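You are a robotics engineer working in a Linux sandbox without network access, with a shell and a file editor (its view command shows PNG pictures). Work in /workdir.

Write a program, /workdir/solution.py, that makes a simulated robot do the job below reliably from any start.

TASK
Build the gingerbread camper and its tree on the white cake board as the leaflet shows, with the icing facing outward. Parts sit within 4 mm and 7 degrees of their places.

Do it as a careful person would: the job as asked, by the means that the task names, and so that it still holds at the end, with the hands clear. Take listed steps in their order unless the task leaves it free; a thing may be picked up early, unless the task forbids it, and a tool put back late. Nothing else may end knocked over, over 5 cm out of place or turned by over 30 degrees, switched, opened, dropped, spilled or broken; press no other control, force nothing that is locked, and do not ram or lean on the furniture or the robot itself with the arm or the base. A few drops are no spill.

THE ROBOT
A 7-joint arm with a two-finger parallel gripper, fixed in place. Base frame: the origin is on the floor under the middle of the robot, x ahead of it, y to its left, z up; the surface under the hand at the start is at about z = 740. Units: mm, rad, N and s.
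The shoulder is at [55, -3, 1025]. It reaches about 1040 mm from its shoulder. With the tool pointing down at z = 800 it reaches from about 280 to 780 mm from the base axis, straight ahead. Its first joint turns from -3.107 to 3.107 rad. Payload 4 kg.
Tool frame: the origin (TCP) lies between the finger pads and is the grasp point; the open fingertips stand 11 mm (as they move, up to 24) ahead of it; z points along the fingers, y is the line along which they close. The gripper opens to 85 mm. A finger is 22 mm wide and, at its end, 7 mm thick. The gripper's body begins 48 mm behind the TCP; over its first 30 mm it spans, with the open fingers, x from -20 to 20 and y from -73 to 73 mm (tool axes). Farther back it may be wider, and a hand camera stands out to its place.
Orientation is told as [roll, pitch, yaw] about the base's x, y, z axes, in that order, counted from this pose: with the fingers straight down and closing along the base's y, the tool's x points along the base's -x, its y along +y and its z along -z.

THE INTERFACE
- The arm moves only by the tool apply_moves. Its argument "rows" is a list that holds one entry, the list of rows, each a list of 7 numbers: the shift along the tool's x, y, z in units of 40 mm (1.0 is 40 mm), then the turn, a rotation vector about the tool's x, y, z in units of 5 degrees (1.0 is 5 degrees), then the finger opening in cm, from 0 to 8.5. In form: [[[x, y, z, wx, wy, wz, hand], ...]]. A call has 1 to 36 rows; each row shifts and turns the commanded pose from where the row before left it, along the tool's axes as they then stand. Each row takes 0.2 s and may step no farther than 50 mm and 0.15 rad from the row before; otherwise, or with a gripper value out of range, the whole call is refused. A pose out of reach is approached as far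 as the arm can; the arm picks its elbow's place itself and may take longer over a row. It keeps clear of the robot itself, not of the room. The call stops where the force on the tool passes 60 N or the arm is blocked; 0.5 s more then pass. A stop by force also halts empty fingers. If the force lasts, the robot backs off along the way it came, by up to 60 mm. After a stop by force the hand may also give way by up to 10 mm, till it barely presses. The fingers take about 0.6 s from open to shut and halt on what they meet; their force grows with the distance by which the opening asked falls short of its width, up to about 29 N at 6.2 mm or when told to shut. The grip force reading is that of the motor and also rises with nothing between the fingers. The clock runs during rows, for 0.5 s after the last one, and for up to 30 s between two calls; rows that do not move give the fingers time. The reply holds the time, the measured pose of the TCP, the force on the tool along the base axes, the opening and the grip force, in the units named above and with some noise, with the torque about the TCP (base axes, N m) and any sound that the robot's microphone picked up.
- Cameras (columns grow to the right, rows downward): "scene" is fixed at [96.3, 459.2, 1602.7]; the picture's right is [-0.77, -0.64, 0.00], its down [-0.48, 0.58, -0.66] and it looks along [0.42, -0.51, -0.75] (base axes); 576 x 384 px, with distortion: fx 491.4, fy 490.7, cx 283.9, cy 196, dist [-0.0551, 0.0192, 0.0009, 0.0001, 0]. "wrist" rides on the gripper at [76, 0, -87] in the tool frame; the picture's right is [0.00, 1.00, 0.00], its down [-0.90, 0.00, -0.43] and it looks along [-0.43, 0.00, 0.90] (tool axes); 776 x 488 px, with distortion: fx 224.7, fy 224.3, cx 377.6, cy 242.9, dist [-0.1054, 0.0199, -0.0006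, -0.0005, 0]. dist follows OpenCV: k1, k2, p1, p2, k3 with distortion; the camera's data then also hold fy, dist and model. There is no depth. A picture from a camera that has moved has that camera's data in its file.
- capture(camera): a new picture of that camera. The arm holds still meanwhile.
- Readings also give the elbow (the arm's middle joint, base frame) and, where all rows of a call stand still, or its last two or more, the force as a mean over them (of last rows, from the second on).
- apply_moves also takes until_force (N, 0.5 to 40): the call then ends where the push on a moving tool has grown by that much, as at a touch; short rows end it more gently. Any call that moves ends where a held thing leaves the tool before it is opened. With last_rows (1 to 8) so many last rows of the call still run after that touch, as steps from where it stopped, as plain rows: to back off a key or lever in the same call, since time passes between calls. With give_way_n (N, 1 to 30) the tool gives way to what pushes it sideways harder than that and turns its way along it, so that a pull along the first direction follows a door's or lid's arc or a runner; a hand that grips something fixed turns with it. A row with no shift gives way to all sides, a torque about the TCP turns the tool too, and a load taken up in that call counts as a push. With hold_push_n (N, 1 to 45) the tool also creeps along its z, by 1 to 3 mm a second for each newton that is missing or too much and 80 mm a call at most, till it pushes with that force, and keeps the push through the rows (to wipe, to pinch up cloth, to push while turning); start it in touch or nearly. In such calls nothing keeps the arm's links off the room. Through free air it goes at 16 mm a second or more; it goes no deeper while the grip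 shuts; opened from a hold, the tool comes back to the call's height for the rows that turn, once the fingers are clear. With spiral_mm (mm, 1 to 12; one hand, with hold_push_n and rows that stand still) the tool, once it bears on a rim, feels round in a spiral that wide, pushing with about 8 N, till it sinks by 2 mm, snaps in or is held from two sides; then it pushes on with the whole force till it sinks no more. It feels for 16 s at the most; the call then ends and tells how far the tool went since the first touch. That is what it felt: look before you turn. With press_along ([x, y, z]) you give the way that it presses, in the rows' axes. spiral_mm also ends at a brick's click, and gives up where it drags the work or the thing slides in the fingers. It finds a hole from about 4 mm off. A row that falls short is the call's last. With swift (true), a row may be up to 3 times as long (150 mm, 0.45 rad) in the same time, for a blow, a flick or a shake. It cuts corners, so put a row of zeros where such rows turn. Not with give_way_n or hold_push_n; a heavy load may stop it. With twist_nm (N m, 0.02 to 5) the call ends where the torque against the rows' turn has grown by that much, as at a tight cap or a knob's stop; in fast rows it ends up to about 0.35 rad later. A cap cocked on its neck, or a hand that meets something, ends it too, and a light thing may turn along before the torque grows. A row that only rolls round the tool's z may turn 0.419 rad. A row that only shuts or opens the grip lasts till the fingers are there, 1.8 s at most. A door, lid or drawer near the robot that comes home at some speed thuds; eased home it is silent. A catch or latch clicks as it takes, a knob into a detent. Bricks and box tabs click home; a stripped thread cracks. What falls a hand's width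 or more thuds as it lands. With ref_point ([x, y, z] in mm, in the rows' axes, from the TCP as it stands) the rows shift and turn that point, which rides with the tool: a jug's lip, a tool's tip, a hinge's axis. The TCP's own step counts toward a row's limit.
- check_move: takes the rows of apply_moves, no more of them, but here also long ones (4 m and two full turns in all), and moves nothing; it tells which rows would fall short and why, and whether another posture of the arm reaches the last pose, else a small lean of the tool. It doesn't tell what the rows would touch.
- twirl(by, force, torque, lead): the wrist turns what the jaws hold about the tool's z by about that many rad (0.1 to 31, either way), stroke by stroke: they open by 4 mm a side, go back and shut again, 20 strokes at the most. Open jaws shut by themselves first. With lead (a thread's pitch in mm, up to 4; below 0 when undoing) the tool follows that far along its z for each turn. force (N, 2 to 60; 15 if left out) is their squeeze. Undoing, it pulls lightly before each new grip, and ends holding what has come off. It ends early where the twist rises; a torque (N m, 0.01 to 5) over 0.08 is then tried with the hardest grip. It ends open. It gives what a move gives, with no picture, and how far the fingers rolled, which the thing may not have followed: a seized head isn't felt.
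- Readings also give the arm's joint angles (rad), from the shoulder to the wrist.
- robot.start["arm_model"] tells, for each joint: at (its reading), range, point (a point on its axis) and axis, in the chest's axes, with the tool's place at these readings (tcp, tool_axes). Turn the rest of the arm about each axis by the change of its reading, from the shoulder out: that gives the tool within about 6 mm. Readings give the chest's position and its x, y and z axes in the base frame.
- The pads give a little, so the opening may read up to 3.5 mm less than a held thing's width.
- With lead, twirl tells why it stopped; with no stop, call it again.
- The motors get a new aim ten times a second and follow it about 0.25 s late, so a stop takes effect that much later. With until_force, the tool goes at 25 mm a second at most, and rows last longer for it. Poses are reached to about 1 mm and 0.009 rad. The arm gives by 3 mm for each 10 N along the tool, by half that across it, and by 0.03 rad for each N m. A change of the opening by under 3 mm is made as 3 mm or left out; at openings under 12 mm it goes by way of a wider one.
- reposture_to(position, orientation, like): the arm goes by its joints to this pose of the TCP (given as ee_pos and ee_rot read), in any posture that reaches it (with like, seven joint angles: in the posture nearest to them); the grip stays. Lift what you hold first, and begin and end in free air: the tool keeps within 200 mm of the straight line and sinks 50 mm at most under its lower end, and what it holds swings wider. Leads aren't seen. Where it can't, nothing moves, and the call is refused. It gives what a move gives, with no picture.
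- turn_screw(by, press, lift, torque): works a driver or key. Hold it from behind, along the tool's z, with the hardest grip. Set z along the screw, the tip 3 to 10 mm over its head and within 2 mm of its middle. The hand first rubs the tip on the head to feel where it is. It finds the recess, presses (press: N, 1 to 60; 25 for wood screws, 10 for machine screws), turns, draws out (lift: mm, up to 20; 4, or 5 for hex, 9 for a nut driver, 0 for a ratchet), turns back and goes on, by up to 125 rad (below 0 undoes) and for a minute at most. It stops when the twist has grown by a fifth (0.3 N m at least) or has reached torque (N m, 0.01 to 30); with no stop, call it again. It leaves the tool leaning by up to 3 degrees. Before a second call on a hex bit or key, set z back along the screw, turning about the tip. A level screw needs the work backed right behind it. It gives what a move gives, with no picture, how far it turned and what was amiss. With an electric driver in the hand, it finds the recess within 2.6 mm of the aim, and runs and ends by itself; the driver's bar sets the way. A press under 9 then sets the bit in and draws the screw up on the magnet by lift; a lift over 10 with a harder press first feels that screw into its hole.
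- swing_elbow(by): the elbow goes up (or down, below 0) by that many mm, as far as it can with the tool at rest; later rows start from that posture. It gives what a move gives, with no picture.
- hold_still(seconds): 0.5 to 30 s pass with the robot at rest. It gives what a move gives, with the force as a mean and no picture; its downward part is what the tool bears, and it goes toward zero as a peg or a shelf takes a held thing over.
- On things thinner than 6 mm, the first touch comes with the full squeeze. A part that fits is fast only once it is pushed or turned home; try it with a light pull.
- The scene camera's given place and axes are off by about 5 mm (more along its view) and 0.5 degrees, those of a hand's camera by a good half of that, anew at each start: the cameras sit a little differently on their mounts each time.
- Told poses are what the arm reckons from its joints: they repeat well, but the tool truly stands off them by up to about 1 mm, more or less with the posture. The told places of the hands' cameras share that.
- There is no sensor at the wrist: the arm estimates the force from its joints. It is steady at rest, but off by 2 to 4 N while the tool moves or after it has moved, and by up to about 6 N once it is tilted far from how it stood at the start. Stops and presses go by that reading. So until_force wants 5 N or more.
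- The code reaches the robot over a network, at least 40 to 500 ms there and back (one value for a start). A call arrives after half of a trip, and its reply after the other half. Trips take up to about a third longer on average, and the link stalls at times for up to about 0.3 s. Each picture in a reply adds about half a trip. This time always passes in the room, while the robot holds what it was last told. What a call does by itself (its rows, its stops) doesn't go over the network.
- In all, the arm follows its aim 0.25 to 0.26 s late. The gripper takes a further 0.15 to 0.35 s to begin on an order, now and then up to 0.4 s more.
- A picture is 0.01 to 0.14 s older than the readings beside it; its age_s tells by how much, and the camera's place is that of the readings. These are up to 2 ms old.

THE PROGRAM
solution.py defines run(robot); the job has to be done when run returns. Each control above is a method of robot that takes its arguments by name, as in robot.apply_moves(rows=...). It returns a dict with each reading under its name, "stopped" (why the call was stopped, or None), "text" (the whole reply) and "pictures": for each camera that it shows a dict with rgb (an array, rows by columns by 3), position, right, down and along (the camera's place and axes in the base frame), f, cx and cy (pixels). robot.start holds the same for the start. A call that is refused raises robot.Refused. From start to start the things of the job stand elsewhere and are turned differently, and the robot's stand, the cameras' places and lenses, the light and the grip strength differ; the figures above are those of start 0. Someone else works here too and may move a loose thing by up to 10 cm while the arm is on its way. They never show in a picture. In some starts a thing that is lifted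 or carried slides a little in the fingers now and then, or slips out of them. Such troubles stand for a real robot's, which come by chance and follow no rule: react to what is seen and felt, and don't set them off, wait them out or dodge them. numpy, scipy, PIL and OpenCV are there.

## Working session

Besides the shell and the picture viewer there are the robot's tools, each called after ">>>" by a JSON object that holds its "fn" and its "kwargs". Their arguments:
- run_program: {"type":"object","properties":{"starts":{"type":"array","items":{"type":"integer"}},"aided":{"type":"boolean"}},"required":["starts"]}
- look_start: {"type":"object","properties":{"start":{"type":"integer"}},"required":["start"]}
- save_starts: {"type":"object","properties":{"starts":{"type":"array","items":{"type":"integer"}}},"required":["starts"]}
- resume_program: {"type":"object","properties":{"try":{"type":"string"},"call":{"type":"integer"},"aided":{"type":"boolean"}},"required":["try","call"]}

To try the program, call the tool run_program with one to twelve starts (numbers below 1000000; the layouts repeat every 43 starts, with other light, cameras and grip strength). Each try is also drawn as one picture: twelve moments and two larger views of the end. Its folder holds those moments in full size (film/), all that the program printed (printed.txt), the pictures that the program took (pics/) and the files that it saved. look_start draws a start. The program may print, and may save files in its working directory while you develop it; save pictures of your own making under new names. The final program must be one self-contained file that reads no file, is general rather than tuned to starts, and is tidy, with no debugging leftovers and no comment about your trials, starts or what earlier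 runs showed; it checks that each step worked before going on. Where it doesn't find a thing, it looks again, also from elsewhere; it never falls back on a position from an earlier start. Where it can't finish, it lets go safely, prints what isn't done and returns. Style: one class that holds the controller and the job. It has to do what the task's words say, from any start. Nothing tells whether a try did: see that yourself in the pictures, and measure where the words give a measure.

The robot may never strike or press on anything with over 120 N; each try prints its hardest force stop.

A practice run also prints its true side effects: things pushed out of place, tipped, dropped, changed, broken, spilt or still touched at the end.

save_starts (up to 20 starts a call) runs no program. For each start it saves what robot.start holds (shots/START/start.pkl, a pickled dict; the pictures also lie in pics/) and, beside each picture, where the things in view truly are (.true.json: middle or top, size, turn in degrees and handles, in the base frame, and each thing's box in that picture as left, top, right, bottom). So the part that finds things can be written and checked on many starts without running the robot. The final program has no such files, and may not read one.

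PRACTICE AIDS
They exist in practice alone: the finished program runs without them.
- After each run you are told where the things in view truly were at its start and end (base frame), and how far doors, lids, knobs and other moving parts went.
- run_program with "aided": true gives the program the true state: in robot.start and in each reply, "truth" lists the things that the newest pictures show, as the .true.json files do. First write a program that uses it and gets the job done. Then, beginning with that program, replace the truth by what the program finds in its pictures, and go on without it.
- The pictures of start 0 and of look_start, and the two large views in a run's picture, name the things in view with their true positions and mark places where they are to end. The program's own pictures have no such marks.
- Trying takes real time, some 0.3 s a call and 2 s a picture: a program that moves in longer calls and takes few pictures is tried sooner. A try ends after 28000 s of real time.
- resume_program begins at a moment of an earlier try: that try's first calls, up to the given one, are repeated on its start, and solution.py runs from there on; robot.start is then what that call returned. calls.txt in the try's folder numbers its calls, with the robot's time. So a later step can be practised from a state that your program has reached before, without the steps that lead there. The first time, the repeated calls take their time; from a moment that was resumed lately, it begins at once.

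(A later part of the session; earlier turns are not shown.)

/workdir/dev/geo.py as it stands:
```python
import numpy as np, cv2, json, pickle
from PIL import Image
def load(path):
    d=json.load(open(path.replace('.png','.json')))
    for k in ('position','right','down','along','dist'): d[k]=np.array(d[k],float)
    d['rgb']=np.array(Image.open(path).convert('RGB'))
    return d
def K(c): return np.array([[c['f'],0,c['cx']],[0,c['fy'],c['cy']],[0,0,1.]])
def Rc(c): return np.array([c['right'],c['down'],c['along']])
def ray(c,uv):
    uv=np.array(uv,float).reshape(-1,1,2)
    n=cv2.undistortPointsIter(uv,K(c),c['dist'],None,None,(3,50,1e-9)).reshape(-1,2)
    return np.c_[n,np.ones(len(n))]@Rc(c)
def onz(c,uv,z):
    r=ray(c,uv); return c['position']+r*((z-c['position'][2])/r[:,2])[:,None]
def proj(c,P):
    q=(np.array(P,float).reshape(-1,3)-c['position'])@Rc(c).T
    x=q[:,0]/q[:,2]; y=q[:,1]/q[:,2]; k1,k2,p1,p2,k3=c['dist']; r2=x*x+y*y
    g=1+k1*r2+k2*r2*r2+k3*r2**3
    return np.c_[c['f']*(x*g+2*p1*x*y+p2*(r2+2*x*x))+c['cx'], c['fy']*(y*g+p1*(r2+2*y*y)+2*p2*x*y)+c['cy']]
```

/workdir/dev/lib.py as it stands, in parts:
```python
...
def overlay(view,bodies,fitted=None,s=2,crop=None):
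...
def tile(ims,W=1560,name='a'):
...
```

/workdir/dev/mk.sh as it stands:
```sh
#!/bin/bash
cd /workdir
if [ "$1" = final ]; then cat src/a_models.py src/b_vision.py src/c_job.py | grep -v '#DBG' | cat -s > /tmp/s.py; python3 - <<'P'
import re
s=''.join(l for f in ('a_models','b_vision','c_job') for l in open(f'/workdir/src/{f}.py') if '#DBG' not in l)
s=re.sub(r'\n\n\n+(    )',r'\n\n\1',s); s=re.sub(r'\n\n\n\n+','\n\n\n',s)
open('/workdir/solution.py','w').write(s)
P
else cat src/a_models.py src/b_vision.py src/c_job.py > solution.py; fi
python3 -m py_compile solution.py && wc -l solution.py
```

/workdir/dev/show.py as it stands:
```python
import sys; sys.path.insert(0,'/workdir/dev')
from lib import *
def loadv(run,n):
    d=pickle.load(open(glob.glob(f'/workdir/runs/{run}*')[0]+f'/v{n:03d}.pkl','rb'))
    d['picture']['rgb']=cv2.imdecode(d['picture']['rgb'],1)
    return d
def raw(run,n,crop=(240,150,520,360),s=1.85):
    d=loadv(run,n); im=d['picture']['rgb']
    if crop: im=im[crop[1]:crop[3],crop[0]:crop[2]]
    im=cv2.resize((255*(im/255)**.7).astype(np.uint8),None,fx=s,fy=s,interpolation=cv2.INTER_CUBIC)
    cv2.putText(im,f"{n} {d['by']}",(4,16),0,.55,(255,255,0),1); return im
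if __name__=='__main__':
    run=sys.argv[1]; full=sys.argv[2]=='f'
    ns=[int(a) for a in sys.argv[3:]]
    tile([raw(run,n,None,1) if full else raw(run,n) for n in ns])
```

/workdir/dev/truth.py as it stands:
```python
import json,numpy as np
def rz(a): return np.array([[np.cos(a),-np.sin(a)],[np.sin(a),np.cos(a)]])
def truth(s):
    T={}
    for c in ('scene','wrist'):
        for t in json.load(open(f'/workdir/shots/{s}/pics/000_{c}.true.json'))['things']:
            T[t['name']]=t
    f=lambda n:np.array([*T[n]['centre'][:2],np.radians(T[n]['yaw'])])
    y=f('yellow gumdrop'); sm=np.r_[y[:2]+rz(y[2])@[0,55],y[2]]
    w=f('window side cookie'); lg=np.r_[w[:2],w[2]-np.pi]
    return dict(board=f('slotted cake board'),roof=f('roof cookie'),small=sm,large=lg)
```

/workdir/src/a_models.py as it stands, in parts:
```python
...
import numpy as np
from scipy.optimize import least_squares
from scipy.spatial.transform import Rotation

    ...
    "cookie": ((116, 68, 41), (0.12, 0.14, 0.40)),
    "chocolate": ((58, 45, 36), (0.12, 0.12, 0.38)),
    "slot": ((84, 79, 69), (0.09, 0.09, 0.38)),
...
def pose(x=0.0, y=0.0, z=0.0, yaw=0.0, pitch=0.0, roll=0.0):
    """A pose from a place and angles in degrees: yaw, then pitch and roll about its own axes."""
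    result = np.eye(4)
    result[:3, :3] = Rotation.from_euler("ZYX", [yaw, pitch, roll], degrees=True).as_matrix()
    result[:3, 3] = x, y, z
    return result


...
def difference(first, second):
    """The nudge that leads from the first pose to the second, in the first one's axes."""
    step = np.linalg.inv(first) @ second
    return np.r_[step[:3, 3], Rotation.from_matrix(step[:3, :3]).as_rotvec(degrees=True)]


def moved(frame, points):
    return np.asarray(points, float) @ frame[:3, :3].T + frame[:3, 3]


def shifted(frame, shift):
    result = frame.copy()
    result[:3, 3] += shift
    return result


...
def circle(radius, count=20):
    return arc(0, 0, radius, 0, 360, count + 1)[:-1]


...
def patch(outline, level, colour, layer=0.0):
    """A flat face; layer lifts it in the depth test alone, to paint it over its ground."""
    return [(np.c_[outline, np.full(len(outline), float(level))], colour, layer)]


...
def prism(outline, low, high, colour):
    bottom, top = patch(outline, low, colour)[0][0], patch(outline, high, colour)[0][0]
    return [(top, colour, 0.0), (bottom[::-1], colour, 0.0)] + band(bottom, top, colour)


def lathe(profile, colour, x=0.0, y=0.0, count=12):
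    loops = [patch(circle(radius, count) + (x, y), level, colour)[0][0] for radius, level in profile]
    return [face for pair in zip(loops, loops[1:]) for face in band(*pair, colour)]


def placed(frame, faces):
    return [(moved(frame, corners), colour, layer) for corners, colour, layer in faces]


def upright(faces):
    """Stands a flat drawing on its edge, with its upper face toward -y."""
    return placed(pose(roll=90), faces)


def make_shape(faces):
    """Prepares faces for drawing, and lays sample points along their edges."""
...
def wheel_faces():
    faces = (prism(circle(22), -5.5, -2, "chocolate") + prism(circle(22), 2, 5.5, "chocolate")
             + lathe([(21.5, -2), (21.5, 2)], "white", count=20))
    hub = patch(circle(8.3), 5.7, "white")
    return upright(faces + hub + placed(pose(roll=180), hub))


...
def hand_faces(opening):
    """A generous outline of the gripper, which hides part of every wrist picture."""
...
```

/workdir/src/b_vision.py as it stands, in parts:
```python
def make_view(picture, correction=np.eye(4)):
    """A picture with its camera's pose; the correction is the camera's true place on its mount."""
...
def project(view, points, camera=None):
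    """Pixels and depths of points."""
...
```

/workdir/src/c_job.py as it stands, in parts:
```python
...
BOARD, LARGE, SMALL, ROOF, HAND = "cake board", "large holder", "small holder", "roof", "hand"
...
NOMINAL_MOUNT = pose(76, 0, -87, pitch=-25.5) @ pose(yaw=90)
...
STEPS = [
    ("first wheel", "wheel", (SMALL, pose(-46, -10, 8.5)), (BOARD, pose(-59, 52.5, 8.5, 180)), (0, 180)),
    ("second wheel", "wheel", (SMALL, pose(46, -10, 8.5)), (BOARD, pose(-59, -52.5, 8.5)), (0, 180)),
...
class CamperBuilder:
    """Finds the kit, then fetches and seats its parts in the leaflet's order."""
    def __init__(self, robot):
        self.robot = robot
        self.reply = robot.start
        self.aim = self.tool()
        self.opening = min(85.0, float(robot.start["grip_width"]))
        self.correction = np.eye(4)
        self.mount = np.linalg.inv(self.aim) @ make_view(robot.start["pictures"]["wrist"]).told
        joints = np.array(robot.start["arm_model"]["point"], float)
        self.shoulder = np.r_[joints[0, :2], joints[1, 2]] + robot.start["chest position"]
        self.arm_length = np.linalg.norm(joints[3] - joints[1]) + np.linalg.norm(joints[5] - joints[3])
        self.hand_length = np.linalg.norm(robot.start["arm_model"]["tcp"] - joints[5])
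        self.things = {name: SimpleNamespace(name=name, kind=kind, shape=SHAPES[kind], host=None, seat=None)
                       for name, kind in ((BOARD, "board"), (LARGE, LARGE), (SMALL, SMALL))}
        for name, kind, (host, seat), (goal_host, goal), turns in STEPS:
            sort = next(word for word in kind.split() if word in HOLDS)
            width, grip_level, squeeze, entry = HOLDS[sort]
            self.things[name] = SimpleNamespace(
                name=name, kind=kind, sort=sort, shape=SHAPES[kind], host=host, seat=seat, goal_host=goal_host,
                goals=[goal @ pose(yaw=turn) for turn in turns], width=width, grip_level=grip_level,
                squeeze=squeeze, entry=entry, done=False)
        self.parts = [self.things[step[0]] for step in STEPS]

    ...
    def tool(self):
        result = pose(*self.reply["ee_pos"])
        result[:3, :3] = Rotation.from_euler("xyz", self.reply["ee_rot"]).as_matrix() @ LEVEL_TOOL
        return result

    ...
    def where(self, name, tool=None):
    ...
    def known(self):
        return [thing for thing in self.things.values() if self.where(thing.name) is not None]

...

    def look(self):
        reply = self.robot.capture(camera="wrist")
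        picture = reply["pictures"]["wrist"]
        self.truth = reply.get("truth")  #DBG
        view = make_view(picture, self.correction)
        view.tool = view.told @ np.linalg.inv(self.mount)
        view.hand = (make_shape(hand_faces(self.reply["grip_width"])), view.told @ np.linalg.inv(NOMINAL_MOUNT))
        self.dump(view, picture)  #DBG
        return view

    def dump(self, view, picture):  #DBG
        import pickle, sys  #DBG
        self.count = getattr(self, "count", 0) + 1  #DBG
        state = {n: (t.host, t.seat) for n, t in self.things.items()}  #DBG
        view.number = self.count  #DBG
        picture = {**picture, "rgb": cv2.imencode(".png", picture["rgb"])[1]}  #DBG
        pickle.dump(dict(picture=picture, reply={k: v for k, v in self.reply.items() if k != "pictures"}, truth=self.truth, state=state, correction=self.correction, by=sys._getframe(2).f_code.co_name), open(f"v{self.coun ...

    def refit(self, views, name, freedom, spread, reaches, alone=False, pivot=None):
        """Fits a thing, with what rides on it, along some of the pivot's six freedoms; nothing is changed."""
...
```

```bash
cd /workdir; cat > dev/re.py <<'E'
E
rm dev/re.py; cat > dev/replay.py <<'E'
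import sys; sys.path.insert(0,'/workdir/dev')
from show import *
import builtins
def log(*a): pass
import lib; lib.log=log
STARTS={}
def builder(run,n):
    """a CamperBuilder in the state of dump n, and its view"""
    d=loadv(run,n)
    if 0 not in STARTS: STARTS[0]=pickle.load(open('/workdir/shots/0/start.pkl','rb'))
    b=CamperBuilder(SimpleNamespace(start=STARTS[0]))
    b.reply=d['reply']; b.correction=d['correction']
    for k,(h,s) in d['state'].items(): b.things[k].host,b.things[k].seat=h,s
    v=make_view(d['picture'],b.correction); v.tool=b.tool(); b.mount=np.linalg.inv(v.tool)@v.told
    v.hand=(make_shape(hand_faces(b.reply['grip_width'])), v.told@np.linalg.inv(NOMINAL_MOUNT)); v.number=n
    return b,v,d
def bodies_of(b,v): return [(t.shape,b.where(t.name,v.tool)) for t in b.known()]
E
cat > dev/t4.py <<'E'
from replay import *
for run in ('025_start12','025_start11','025_start7'):
    print(run)
    for n,name in ((2,BOARD),(4,BOARD),(10,SMALL),(14,BOARD),(15,BOARD),(17,BOARD),(18,SMALL),(19,SMALL),(22,BOARD),(23,BOARD),(26,LARGE),(30,BOARD),(31,BOARD)):
        b,v,d=builder(run,n)
        if n<7: b2,_,_=builder(run,8); v.camera=v.told@b2.correction; b.things[BOARD].seat=b2.things[BOARD].seat
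        f=b.refit([v],name,[0,1,2,3,4,5],[5,5,5,2,2,2],[5,3,2,2])
        t=[t for t in d['truth'] if name.split()[0] in t['name'] and ('holder' in t['name'] or 'board' in t['name'])][0]
        # express the correction in tool axes
        D=f.seat@np.linalg.inv(b.things[name].seat); rv=Rotation.from_matrix(D[:3,:3]).as_rotvec(degrees=True)@v.tool[:3,:3]
        p=v.tool[:3,3].copy(); p[2]=762; sh=(moved(D,p)-p)@v.tool[:3,:3]
        print(n,name,'shift under tool (tool axes)',sh.round(2),'rot',rv.round(2),'doubt',f.doubt[2:5].round(2),'centre err',(f.seat[:2,3]-t['centre'][:2]).round(1))
E
cd dev; python3 t4.py
```

```text
025_start12
2 cake board shift under tool (tool axes) [ 0.18  0.04 -0.25] rot [-0.2  -0.08 -0.02] doubt [0.15 0.22 0.12] centre err [1.2 0.1]
4 cake board shift under tool (tool axes) [ 0.11  0.   -0.17] rot [ 0.14 -0.09  0.02] doubt [0.16 0.22 0.12] centre err [ 1.1 -0.2]
10 small holder shift under tool (tool axes) [ 0.34  0.07 -0.15] rot [ 0.05 -0.08  0.05] doubt [0.13 0.08 0.08] centre err [ 1.1 -0.3]
14 cake board shift under tool (tool axes) [ 0.71  0.05 -0.43] rot [ 0.06  0.   -0.05] doubt [0.13 0.1  0.09] centre err [ 0.4 -0.5]
15 cake board shift under tool (tool axes) [-0.01  0.21 -0.31] rot [ 0.04 -0.08  0.1 ] doubt [0.11 0.08 0.08] centre err [ 0.6 -0.2]
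17 cake board shift under tool (tool axes) [ 0.02 -0.39  0.15] rot [-0.16 -0.23 -0.01] doubt [0.14 0.08 0.08] centre err [ 0.8 -0.3]
18 small holder shift under tool (tool axes) [ 0.04 -0.13 -0.  ] rot [ 0.02 -0.14  0.02] doubt [0.13 0.07 0.09] centre err [ 1.2 -0.3]
19 small holder shift under tool (tool axes) [-0.15  0.37  0.15] rot [ 0.04 -0.08 -0.02] doubt [0.08 0.07 0.05] centre err [ 0.9 -0.3]
22 cake board shift under tool (tool axes) [ 0.07 -0.21 -0.02] rot [-0.03 -0.21  0.04] doubt [0.07 0.07 0.05] centre err [ 0.7 -0.2]
23 cake board shift under tool (tool axes) [ 0.16 -0.1  -0.01] rot [ 0.05 -0.14  0.02] doubt [0.07 0.08 0.04] centre err [ 0.7 -0.2]
26 large holder shift under tool (tool axes) [ 0.25 -0.08  0.19] rot [ 0.06 -0.15  0.07] doubt [0.1  0.06 0.08] centre err [ 0.9 -0. ]
30 cake board shift under tool (tool axes) [ 0.03 -0.36 -0.4 ] rot [ 0.03  0.   -0.03] doubt [0.16 0.1  0.09] centre err [ 0.9 -0.6]
31 cake board shift under tool (tool axes) [-0.14  0.19 -0.18] rot [ 0.01 -0.01 -0.02] doubt [0.15 0.08 0.08] centre err [ 0.9 -0.3]
025_start11
2 cake board shift under tool (tool axes) [ 0.05 -0.02  0.1 ] rot [-0.08  0.12 -0.03] doubt [0.15 0.22 0.12] centre err [-0.8 -0.4]
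4 cake board shift under tool (tool axes) [-0.08  0.07 -0.13] rot [ 0.1  -0.12  0.01] doubt [0.15 0.21 0.13] centre err [-0.8 -0.4]
10 small holder shift under tool (tool axes) [0.46 0.61 0.06] rot [ 0.12 -0.14  0.  ] doubt [0.13 0.07 0.08] centre err [ 0.1 -0.6]
14 cake board shift under tool (tool axes) [ 0.03 -0.05 -0.33] rot [-0.03  0.05 -0.05] doubt [0.13 0.1  0.09] centre err [-0.8 -0.5]
15 cake board shift under tool (tool axes) [ 0.06 -0.17 -0.52] rot [-0.04  0.05  0.05] doubt [0.12 0.09 0.09] centre err [-0.6 -0.5]
17 cake board shift under tool (tool axes) [ 0.51 -0.59 -0.22] rot [-0.14 -0.03 -0.  ] doubt [0.14 0.08 0.07] centre err [-0.8 -0.8]
18 small holder shift under tool (tool axes) [-0.48  0.04 -0.05] rot [ 0.13 -0.19 -0.04] doubt [0.13 0.07 0.09] centre err [-0.2 -0.4]
19 small holder shift under tool (tool axes) [-0.01  0.05 -0.04] rot [ 0.04 -0.04  0.  ] doubt [0.08 0.06 0.05] centre err [-0.3 -0.3]
22 cake board shift under tool (tool axes) [-0.34  0.65 -0.13] rot [ 0.08 -0.07  0.02] doubt [0.12 0.11 0.08] centre err [-0.6 -0.8]
23 cake board shift under tool (tool axes) [0.1  0.19 0.16] rot [ 0.08 -0.1   0.01] doubt [0.1  0.09 0.07] centre err [-0.5 -0.8]
26 large holder shift under tool (tool axes) [-0.06 -0.26 -0.36] rot [-0.09  0.49 -0.11] doubt [0.16 0.09 0.16] centre err [-0.7 -0.1]
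30 cake board shift under tool (tool axes) [-0.19 -0.12 -0.22] rot [ 0.01 -0.02  0.02] doubt [0.15 0.11 0.08] centre err [-0.8 -0.6]
31 cake board shift under tool (tool axes) [-0.    0.03  0.01] rot [ 0.01 -0.09  0.03] doubt [0.14 0.09 0.07] centre err [-0.8 -0.5]
025_start7
2 cake board shift under tool (tool axes) [-0.26 -0.21  0.13] rot [-0.05  0.1   0.02] doubt [0.16 0.23 0.12] centre err [-0.9  0. ]
4 cake board shift under tool (tool axes) [0.14 0.3  0.06] rot [0.11 0.03 0.01] doubt [0.12 0.15 0.09] centre err [-0.8 -0. ]
10 small holder shift under tool (tool axes) [-0.13  0.73 -0.13] rot [0.22 0.01 0.05] doubt [0.13 0.08 0.08] centre err [-0.8  0.2]
14 cake board shift under tool (tool axes) [-0.   -0.04  0.22] rot [ 0.08 -0.02 -0.  ] doubt [0.07 0.08 0.05] centre err [-0.6  0.3]
15 cake board shift under tool (tool axes) [-0.05  0.35 -0.07] rot [ 0.04  0.03 -0.  ] doubt [0.07 0.09 0.05] centre err [-0.8  0.1]
17 cake board shift under tool (tool axes) [-0.13  0.1   0.26] rot [ 0.14 -0.   -0.03] doubt [0.07 0.09 0.05] centre err [-1.   0.2]
18 small holder shift under tool (tool axes) [ 0.05  0.08 -0.07] rot [ 0.16 -0.08 -0.11] doubt [0.13 0.07 0.09] centre err [-0.8  0.3]
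19 small holder shift under tool (tool axes) [-0.13  0.45  0.06] rot [ 0.23 -0.    0.02] doubt [0.08 0.07 0.05] centre err [-1.1  0. ]
22 cake board shift under tool (tool axes) [0.32 0.16 0.01] rot [ 0.13 -0.11 -0.04] doubt [0.12 0.11 0.08] centre err [-0.7 -0.2]
23 cake board shift under tool (tool axes) [-0.24  0.47  0.01] rot [ 0.14 -0.12  0.05] doubt [0.12 0.09 0.09] centre err [-1.  -0.2]
26 large holder shift under tool (tool axes) [ 0.14 -0.26 -0.21] rot [ 0.06  0.67 -0.02] doubt [0.15 0.09 0.15] centre err [-0.4 -0.1]
30 cake board shift under tool (tool axes) [-0.2   0.   -0.01] rot [0.05 0.11 0.04] doubt [0.14 0.1  0.08] centre err [-1.   0.1]
31 cake board shift under tool (tool axes) [ 0.12  0.03 -0.43] rot [-0.04  0.01 -0.01] doubt [0.14 0.09 0.08] centre err [-0.8  0.1]
```

```bash
cd /workdir/dev; cat > t5.py <<'E'
from replay import *
ims=[]
for run,ns in (('025_start12',(10,11,12,13)),('025_start11',(10,11,12,13))):
  for n in ns:
    b,v,d=builder(run,n); B=bodies_of(b,v); k=[t.name for t in b.known()].index('first wheel')
    ims.append(overlay(v,B,[k],s=3,crop=(315,235,445,345)))
    p=b.things['first wheel']
    f=b.refit([v],p.name,[0,1],[3,3],[4,3,2,2])
    print(run,n,p.host,f.values.round(2),f.doubt.round(2),round(f.share,2),d['reply']['ee_pos'],d['reply']['ee_rot'])
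tile(ims)
E
python3 t5.py
```

```text
025_start12 10 small holder [0.03 0.49] [0.15 0.13] 0.93 [139.6, -550.4, 834.3] [-0.007, 0.007, 2.15]
025_start12 11 small holder [-0.03  0.16] [0.13 0.14] 0.7 [139.1, -550.4, 785.9] [0.0, -0.002, 2.147]
025_start12 12 hand [-0.55  0.4 ] [0.17 0.14] 0.68 [139.1, -550.3, 785.6] [0.0, -0.002, 2.147]
025_start12 13 hand [-0.85 -0.07] [0.17 0.13] 0.66 [138.8, -551.3, 803.8] [0.002, -0.002, 2.149]
025_start11 10 small holder [0.6  0.84] [0.15 0.13] 0.93 [82.5, -539.9, 835.3] [0.004, 0.002, 2.637]
025_start11 11 small holder [-0.1  -0.37] [0.14 0.14] 0.66 [83.6, -539.9, 785.1] [-0.003, 0.0, 2.637]
025_start11 12 hand [0.75 0.28] [0.15 0.15] 0.66 [83.2, -540.2, 785.3] [-0.002, -0.005, 2.642]
025_start11 13 hand [0.3 0.4] [0.16 0.14] 0.65 [82.9, -540.2, 804.2] [-0.002, -0.003, 2.642]
```

View /workdir/tmp/a.png

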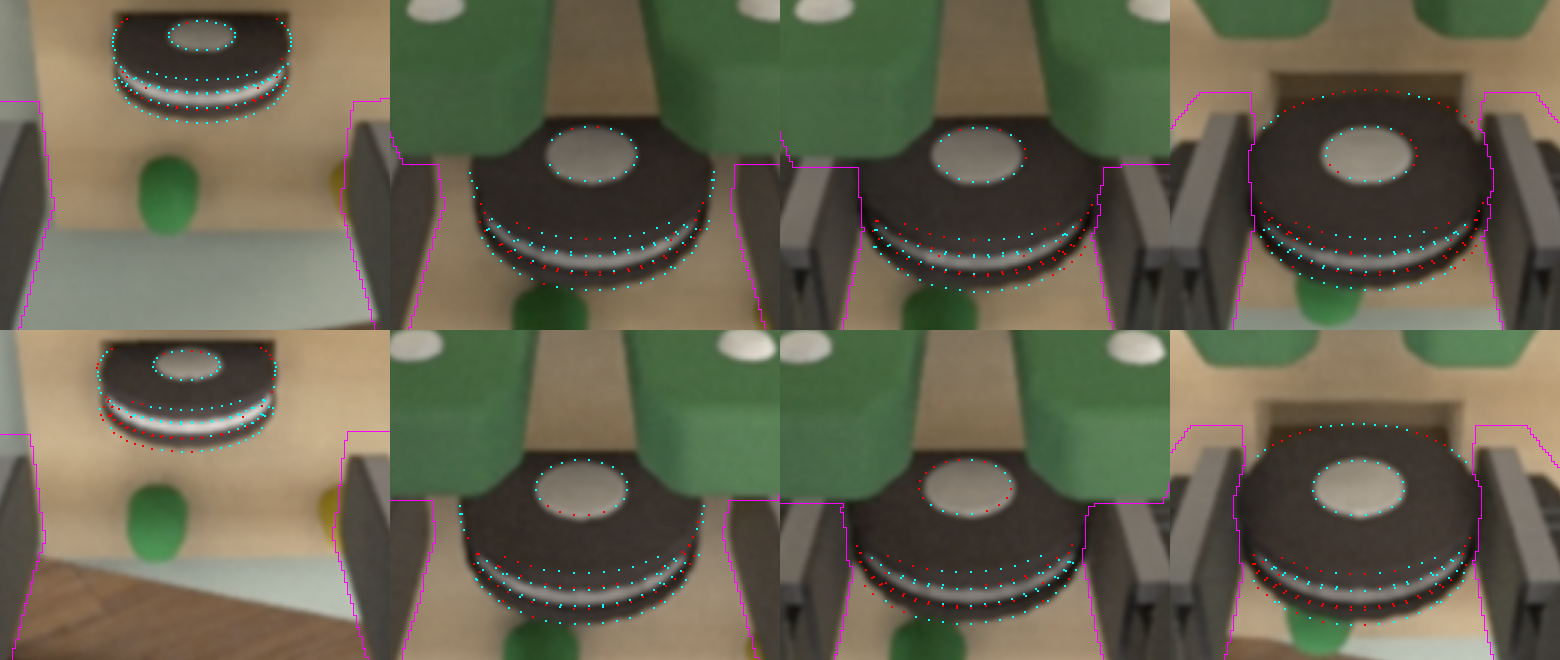

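```bash
cd /workdir/dev; cat > t6.py <<'E'
from replay import *
np.set_printoptions(suppress=True,linewidth=150)
for s in (12,11,7,1,13):
    st=pickle.load(open(f'/workdir/shots/{s}/start.pkl','rb')); b0=CamperBuilder(SimpleNamespace(start=st))
    print(s,'mount vs nominal',difference(NOMINAL_MOUNT,b0.mount).round(2), st['ee_pos'],st['ee_rot'])
    D=[]
    for n in range(1,90):
        d=pickle.load(open(f'/workdir/runs/025_start{s}/v{n:03d}.pkl','rb')); p=d['picture']; p['rgb']=np.zeros((4,4,3))
        b0.reply=d['reply']; D.append(difference(b0.tool(),make_view(p).told@np.linalg.inv(b0.mount)))
    D=np.array(D); print('   mean',D.mean(0).round(2),'sd',D.std(0).round(2),'max',np.abs(D).max(0).round(2))
    if s==12: print(D[8:24].round(2))
E
python3 t6.py
```

```text
12 mount vs nominal [-0.    0.01  0.45 -0.03  0.02 -0.09] [153.3, -393.9, 1021.4] [0.0, 0.0, 0.0]
   mean [ 0.81 -0.09  0.16 -0.02  0.06 -0.01] sd [0.46 0.5  0.29 0.04 0.05 0.04] max [1.7  1.09 1.08 0.12 0.22 0.11]
[[ 1.52  0.08  0.79 -0.12  0.2  -0.04]
 [ 0.97 -0.44 -0.2  -0.04  0.05 -0.04]
 [ 1.29 -0.7   0.29 -0.04  0.11 -0.05]
 [ 1.36 -0.63  0.28 -0.04  0.1  -0.06]
 [ 1.21 -0.87  0.11  0.06  0.13  0.07]
 [ 0.11 -0.59  0.16  0.09  0.05 -0.07]
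 [-0.12 -0.14  0.28 -0.02  0.08  0.01]
 [ 0.1  -0.68 -0.05 -0.01  0.05  0.03]
 [ 0.27 -0.37  0.15 -0.01  0.04 -0.  ]
 [ 1.   -0.68  0.15 -0.01  0.06  0.02]
 [ 1.25 -0.23  0.07 -0.04  0.08 -0.  ]
 [ 1.02 -0.2   0.23  0.01  0.11  0.01]
 [ 1.02 -0.56 -0.07  0.    0.11  0.02]
 [-0.14 -0.29  0.05 -0.03  0.03 -0.1 ]
 [ 0.1  -0.24  0.57  0.08  0.05  0.02]
 [ 0.43 -0.22  0.04  0.05  0.02 -0.04]]
11 mount vs nominal [-0.6  -0.62  0.37  0.04  0.1   0.02] [182.3, -421.9, 1051.5] [0.0, 0.0, 0.0]
   mean [-0.01  0.6  -0.19  0.11 -0.06 -0.03] sd [0.37 0.34 0.29 0.06 0.06 0.05] max [1.15 1.4  0.86 0.24 0.18 0.13]
7 mount vs nominal [ 0.42  0.41  0.53  0.06 -0.01 -0.03] [433.5, -151.1, 1061.2] [0.002, 0.0, -0.002]
   mean [ 0.81 -0.74  0.09 -0.02 -0.05  0.03] sd [0.4  0.35 0.29 0.05 0.05 0.04] max [1.83 1.3  0.98 0.13 0.2  0.18]
1 mount vs nominal [-0.12  0.24  0.67  0.09  0.05 -0.03] [500.2, -212.8, 993.9] [-0.002, 0.0, -0.002]
   mean [ 0.64 -0.36 -0.15 -0.03 -0.1   0.05] sd [0.43 0.39 0.23 0.07 0.09 0.05] max [1.45 1.29 0.7  0.17 0.58 0.22]
13 mount vs nominal [ 0.25 -0.58  0.06  0.1   0.03  0.  ] [300.1, -319.0, 1021.7] [0.0, 0.0, -0.002]
   mean [-0.6  -0.24 -0.01  0.01 -0.11  0.04] sd [0.33 0.54 0.27 0.05 0.05 0.04] max [1.57 1.36 0.86 0.1  0.25 0.17]
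```

```bash
cd /workdir/dev; cat > t7.py <<'E'
from replay import *
np.set_printoptions(suppress=True,linewidth=150)
M=pose(76.3,0,-86.6,pitch=-25.5)@pose(yaw=90)
for s in (12,7,13):
    A=[];Dw=[];Dt=[]
    for n in range(10,100):
        try: b,v,d=builder(f'025_start{s}',n)
        except Exception: break
        if d['by']!='place' or n%2: continue
        f=b.refit([v],BOARD,[0,1,5],[5,5,2],[3,2],alone=True)
        if f.count<200 or f.doubt.max()>0.2: continue
        ct=v.told@np.linalg.inv(M); dw=ct[:3,3]-b.tool()[:3,3]
        A.append(f.seat[:2,3]); Dw.append(dw[:2]); Dt.append(difference(b.tool(),ct))
    A=np.array(A);Dw=np.array(Dw)
    print(s,len(A),'camera-based sd',A.std(0).round(2),'reading-based sd',(A-Dw).std(0).round(2),'diff world mean',Dw.mean(0).round(2),'sd',Dw.std(0).round(2),'tool mean',np.mean(Dt,0).round(2))
E
python3 t7.py
```

```text
12 11 camera-based sd [0.32 0.15] reading-based sd [0.27 0.21] diff world mean [0.61 0.01] sd [0.17 0.15] tool mean [-0.05 -0.23  0.1   0.01  0.02 -0.12]
7 18 camera-based sd [0.13 0.21] reading-based sd [0.23 0.21] diff world mean [0.46 0.3 ] sd [0.24 0.14] tool mean [-0.03 -0.44  0.05  0.01  0.01  0.01]
13 12 camera-based sd [0.24 0.26] reading-based sd [0.32 0.28] diff world mean [-0.46  0.34] sd [0.2  0.18] tool mean [-0.15  0.17  0.03 -0.02  0.02  0.04]
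```

```bash
cd /workdir; python3 - <<'E'
s=open('src/c_job.py').read()
s=s.replace('''        self.reply = robot.start
        self.aim = self.tool()
''','''        self.reply = robot.start
        self.bias, self.pose_pairs = np.zeros(3), []
        self.aim = self.tool()
''')
s=s.replace('''        self.mount = np.linalg.inv(self.aim) @ make_view(robot.start["pictures"]["wrist"]).told
''','')
s=s.replace('''        result = pose(*self.reply["ee_pos"])
''','''        result = pose(*(self.reply["ee_pos"] + self.bias))
''')
s=s.replace('''        view.tool = view.told @ np.linalg.inv(self.mount)
        view.hand = (make_shape(hand_faces(self.reply["grip_width"])), view.told @ np.linalg.inv(NOMINAL_MOUNT))
''','''        view.tool = view.told @ np.linalg.inv(self.match_readings(view.told))
        view.hand = (make_shape(hand_faces(self.reply["grip_width"])), view.tool)
''')
s=s.replace('''    def look(self):''','''    def match_readings(self, camera):
        """Tells the camera's told place on the tool apart from the steady offset of the TCP's reading."""
        self.pose_pairs.append((shifted(self.tool(), -self.bias), camera))
        tools, cameras = np.array(self.pose_pairs).transpose(1, 0, 2, 3)
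        terms = np.vstack([np.c_[tool[:3, :3], np.eye(3)] for tool in tools] + [np.c_[np.zeros((3, 3)), 0.3 * np.eye(3)]])
        values = np.linalg.lstsq(terms, np.r_[(cameras - tools)[:, :3, 3].ravel(), 0, 0, 0], rcond=None)[0]
        mount, self.bias = pose(*values[:3]), values[3:]
        mount[:3, :3] = Rotation.from_matrix((np.linalg.inv(tools) @ cameras)[:, :3, :3]).mean().as_matrix()
        self.mount = mount  #DBG
        return mount

    def look(self):''')
s=s.replace("correction=self.correction, by=","correction=self.correction, tool=view.tool, bias=self.bias, by=")
open('src/c_job.py','w').write(s)
s=open('src/a_models.py').read()
s=s.replace("from scipy.optimize import least_squares\n","")
open('src/a_models.py','w').write(s)
E
sed -i '/^NOMINAL_MOUNT/d' src/c_job.py
cd dev; python3 - <<'E'
s=open('replay.py').read()
s=s.replace("v.tool=b.tool(); b.mount=np.linalg.inv(v.tool)@v.told","v.tool=d.get('tool',v.told@np.linalg.inv(M0)); b.bias=d.get('bias',np.zeros(3))")
s=s.replace("v.told@np.linalg.inv(NOMINAL_MOUNT))","v.tool)").replace("STARTS={}","STARTS={}; M0=pose(76.3,0,-86.6,pitch=-25.5)@pose(yaw=90)")
open('replay.py','w').write(s)
E
cat > t8.py <<'E'
from replay import *
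np.set_printoptions(suppress=True,linewidth=150)
for s in (12,7,13):
    b=CamperBuilder(SimpleNamespace(start=pickle.load(open(f'/workdir/shots/{s}/start.pkl','rb'))))
    for n in range(1,90):
        d=pickle.load(open(f'/workdir/runs/025_start{s}/v{n:03d}.pkl','rb')); p=d['picture']; p['rgb']=np.zeros((4,4,3)); b.reply=d['reply']
        m=b.match_readings(make_view(p).told)
        if n in (6,10,20,89): print(s,n,difference(M0,m).round(2),m[:3,3].round(2),b.bias.round(2))
def wheel(R=22,h=5.5,c=2,rc=21.5,hub=8.3,hz=5.7,cream=True):
    faces = prism(circle(R), -h, -c, "chocolate") + prism(circle(R), c, h, "chocolate") + lathe([(rc, -c), (rc, c)], "white", count=20)
    hb = patch(circle(hub), hz, "white"); return make_shape(upright(faces + hb + placed(pose(roll=180), hb)))
S=[builder(f'025_start{s}',n) for s in (0,7,11,12,13) for n in (11,14)]
for kw in ({},dict(c=1.4),dict(c=1.4,rc=22),dict(c=1.4,R=21.6,rc=21.4),dict(c=1.2,R=21.6,rc=21.4,hub=8.0),dict(c=1.4,R=21.6,rc=21.4,hub=8.0,h=5.3),dict(c=1.4,R=21.6,rc=21.4,hub=8.0,h=5.3,hz=6.2)):
    out=[]
    for b,v,d in S:
        p=b.things['first wheel']; p.shape=wheel(**kw)
        f=b.refit([v],p.name,[0,1,2,3],[3,3,3,3],[4,3,2,2]); sgn=np.sign((np.linalg.inv(b.where(p.name,v.tool))@v.camera)[1,3])
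        out.append([f.values[1]*sgn,f.values[2],f.values[3]*sgn,f.share])
    out=np.array(out); print(kw,'open',out[::2].mean(0).round(2),'held',out[1::2].mean(0).round(2),out[1::2].std(0).round(2))
E
python3 t8.py
```

```text
12 6 [-0.01 -0.1   0.07  0.04  0.05 -0.06] [ 76.36  -0.01 -86.49] [ 0.66 -0.07  0.02]
12 10 [-0.08  0.1  -0.27  0.05  0.06 -0.07] [ 76.32  -0.08 -86.89] [ 0.63 -0.04 -0.37]
12 20 [-0.05  0.13 -0.37  0.05  0.04 -0.08] [ 76.35  -0.05 -86.99] [ 0.66 -0.05 -0.46]
12 89 [ 0.03  0.03 -0.09  0.03  0.04 -0.08] [ 76.31   0.03 -86.69] [ 0.65 -0.02 -0.17]
7 6 [ 0.11 -0.23  0.11  0.05  0.02  0.03] [ 76.46   0.11 -86.41] [0.42 0.37 0.  ]
7 10 [ 0.19 -0.08  0.    0.02  0.01  0.03] [ 76.37   0.19 -86.56] [ 0.4   0.34 -0.01]
7 20 [ 0.11 -0.14  0.23  0.01  0.02  0.01] [ 76.33   0.11 -86.33] [0.48 0.4  0.22]
7 89 [ 0.01 -0.02  0.18  0.01  0.    0.01] [ 76.24   0.01 -86.43] [0.52 0.27 0.11]
13 6 [-0.13 -0.29  0.14 -0.03 -0.01  0.07] [ 76.5   -0.13 -86.35] [-0.51  0.19  0.04]
13 10 [-0.08  0.13 -0.45 -0.02 -0.03  0.06] [ 76.37  -0.08 -87.06] [-0.52  0.18 -0.68]
13 20 [-0.02  0.19 -0.45 -0.01 -0.02  0.05] [ 76.32  -0.02 -87.09] [-0.49  0.24 -0.68]
13 89 [ 0.03  0.01 -0.11 -0.01 -0.    0.03] [ 76.34   0.03 -86.71] [-0.45  0.33 -0.16]
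{} open [-1.33 -1.44  0.13  0.73] held [-2.32 -2.25 -0.43  0.71] [0.32 0.63 0.68 0.04]
{'c': 1.4} open [-1.19 -1.14 -0.73  0.91] held [-2.18 -2.04 -0.65  0.87] [0.41 0.45 0.3  0.02]
{'c': 1.4, 'rc': 22} open [-1.24 -1.39 -0.81  0.86] held [-2.19 -2.2  -0.93  0.84] [0.41 0.28 0.26 0.02]
{'c': 1.4, 'R': 21.6, 'rc': 21.4} open [-0.35  0.04 -0.78  0.9 ] held [-1.34 -0.96 -0.51  0.87] [0.4  0.39 0.27 0.02]
{'c': 1.2, 'R': 21.6, 'rc': 21.4, 'hub': 8.0} open [ 0.21  0.57 -0.76  0.87] held [-1.05 -0.59 -0.73  0.88] [0.39 0.41 0.33 0.02]
{'c': 1.4, 'R': 21.6, 'rc': 21.4, 'hub': 8.0, 'h': 5.3} open [ 0.26  0.69 -0.9   0.87] held [-0.71 -0.28 -0.63  0.86] [0.42 0.47 0.24 0.02]
{'c': 1.4, 'R': 21.6, 'rc': 21.4, 'hub': 8.0, 'h': 5.3, 'hz': 6.2} open [-0.08  0.46 -1.19  0.86] held [-0.91 -0.47 -0.6   0.82] [0.37 0.37 0.3  0.02]
```

```bash
cd /workdir/dev; cat > t9.py <<'E'
from replay import *
ims=[]
for run,n,name in (('025_start11',67,'yellow'),('025_start11',67,'red'),('025_start11',67,'green'),('025_start11',68,'red'),('025_start11',68,'green'),('025_start11',11,'green'),('025_start11',11,'red'),('025_start11',10,'red'),('025_start11',19,'green'),('025_start11',19,'yellow'),('025_start17',71,'green'),('025_start17',71,'red')):
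    b,v,d=builder(run,n); nm=name+' gumdrop'; 
    if b.things[nm].host=='hand': continue
    B=bodies_of(b,v); k=[t.name for t in b.known()].index(nm)
    c=project(v,moved(B[k][1],[[0,0,10]]))[0][0].astype(int)
    if c[0]<30 or c[1]<30 or c[0]>746 or c[1]>458: continue
    ims.append(overlay(v,B,[k],s=6,crop=(c[0]-26,c[1]-26,c[0]+26,c[1]+26)))
    e=v.camera[:3,3]-B[k][1][:3,3]; print(n,name,'elev',np.degrees(np.arctan2(e[2],np.hypot(*e[:2]))).round(),end='; ')
print([ (t['name'],t['size']) for t in d['truth']])
tile(ims)
E
python3 t9.py
```

```text
67 yellow elev 55.0; 67 red elev 70.0; 67 green elev 41.0; 68 red elev 70.0; 68 green elev 41.0; 11 green elev 41.0; 11 red elev 34.0; 10 red elev 45.0; 19 green elev 34.0; 19 yellow elev 39.0; 71 green elev 45.0; 71 red elev 38.0; [('slotted cake board', [280.0, 170.0, 22.0]), ('door side cookie', [164.0, 7.0, 103.0]), ('window side cookie', [164.0, 7.0, 103.0]), ('end wall cookie', [64.0, 7.0, 87.0]), ('chocolate wheel cookie', [44.0, 44.0, 11.0]), ('end wall cookie', [64.0, 7.0, 87.0]), ('chocolate wheel cookie', [44.0, 44.0, 11.0]), ('roof cookie', [146.0, 100.0, 23.0]), ('red gumdrop', [18.0, 18.0, 20.0]), ('green gumdrop', [18.0, 18.0, 20.0]), ('yellow gumdrop', [18.0, 18.0, 20.0]), ('forked tree cookie', [68.0, 7.0, 84.0]), ('pointed tree cookie', [68.0, 7.0, 94.0]), ('small cookie holder', [180.0, 150.0, 22.0]), ('leaflet', [420.0, 193.0, 265.0])]
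```

View /workdir/tmp/a.png

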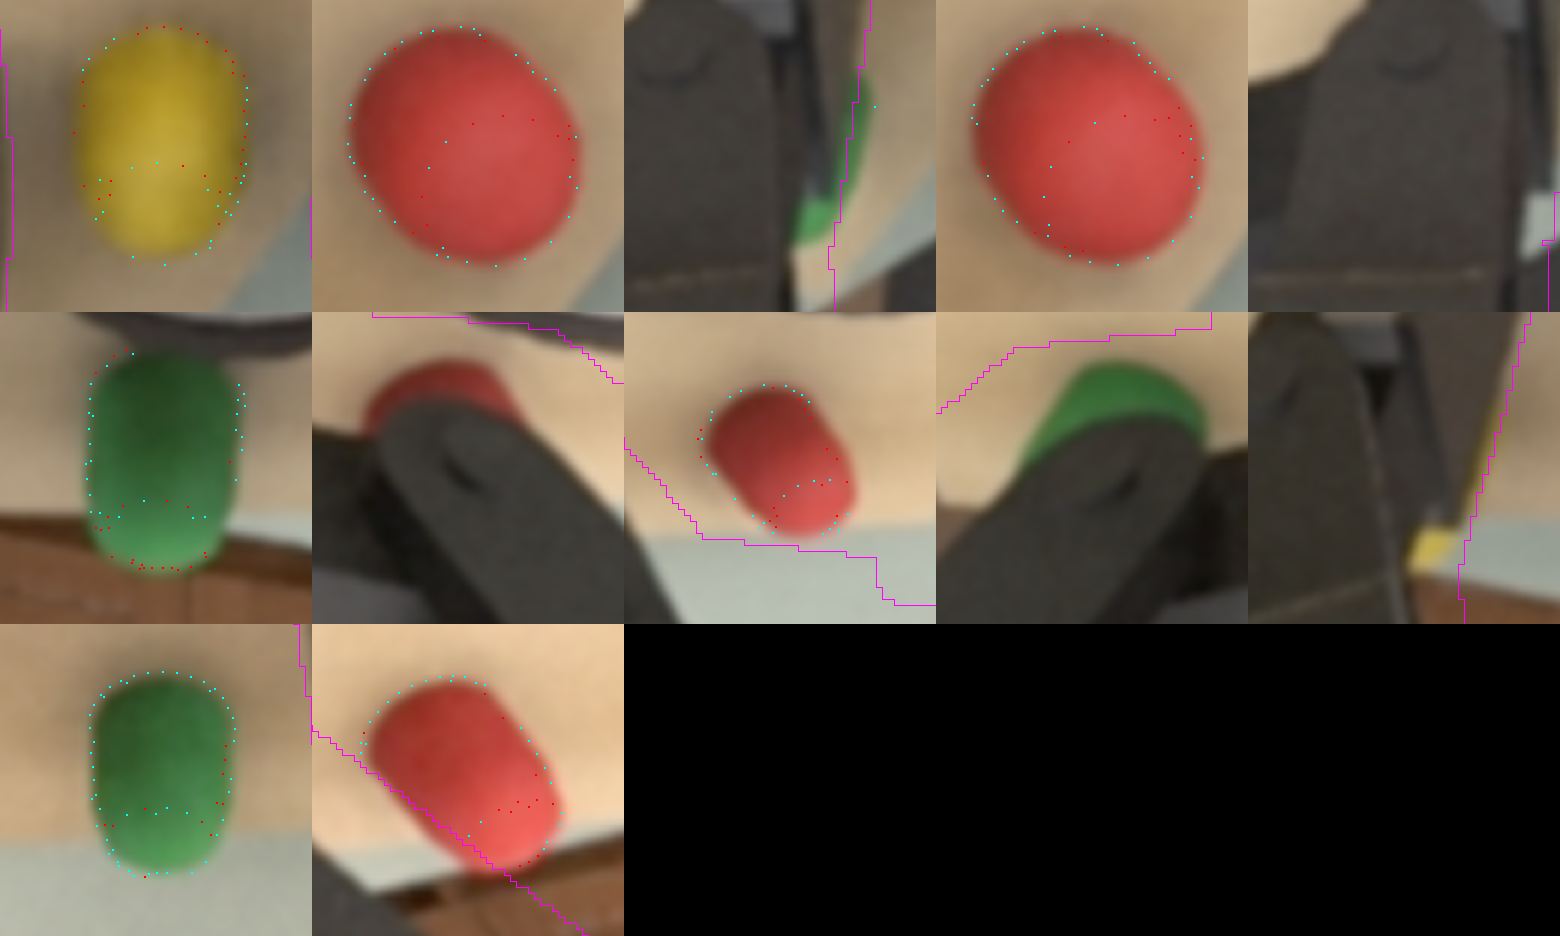

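```bash
cd /workdir; python3 - <<'E'
s=open('src/a_models.py').read()
s=s.replace('''    faces = (prism(circle(22), -5.5, -2, "chocolate") + prism(circle(22), 2, 5.5, "chocolate")
             + lathe([(21.5, -2), (21.5, 2)], "white", count=20))
    hub = patch(circle(8.3), 5.7, "white")''','''    faces = (prism(circle(21.6), -5.4, -1.3, "chocolate") + prism(circle(21.6), 1.3, 5.4, "chocolate")
             + lathe([(21.4, -1.3), (21.4, 1.3)], "white", count=20))
    hub = patch(circle(8.1), 5.7, "white")''')
open('src/a_models.py','w').write(s)
E
dev/mk.sh; rm -rf runs/0{0,1}*/v*.pkl runs/021*/pics runs/025*/pics; df -h /workdir | tail -1
```

```text
1072 solution.py
/dev/vda        252G  2.6G   79G   4% /
```

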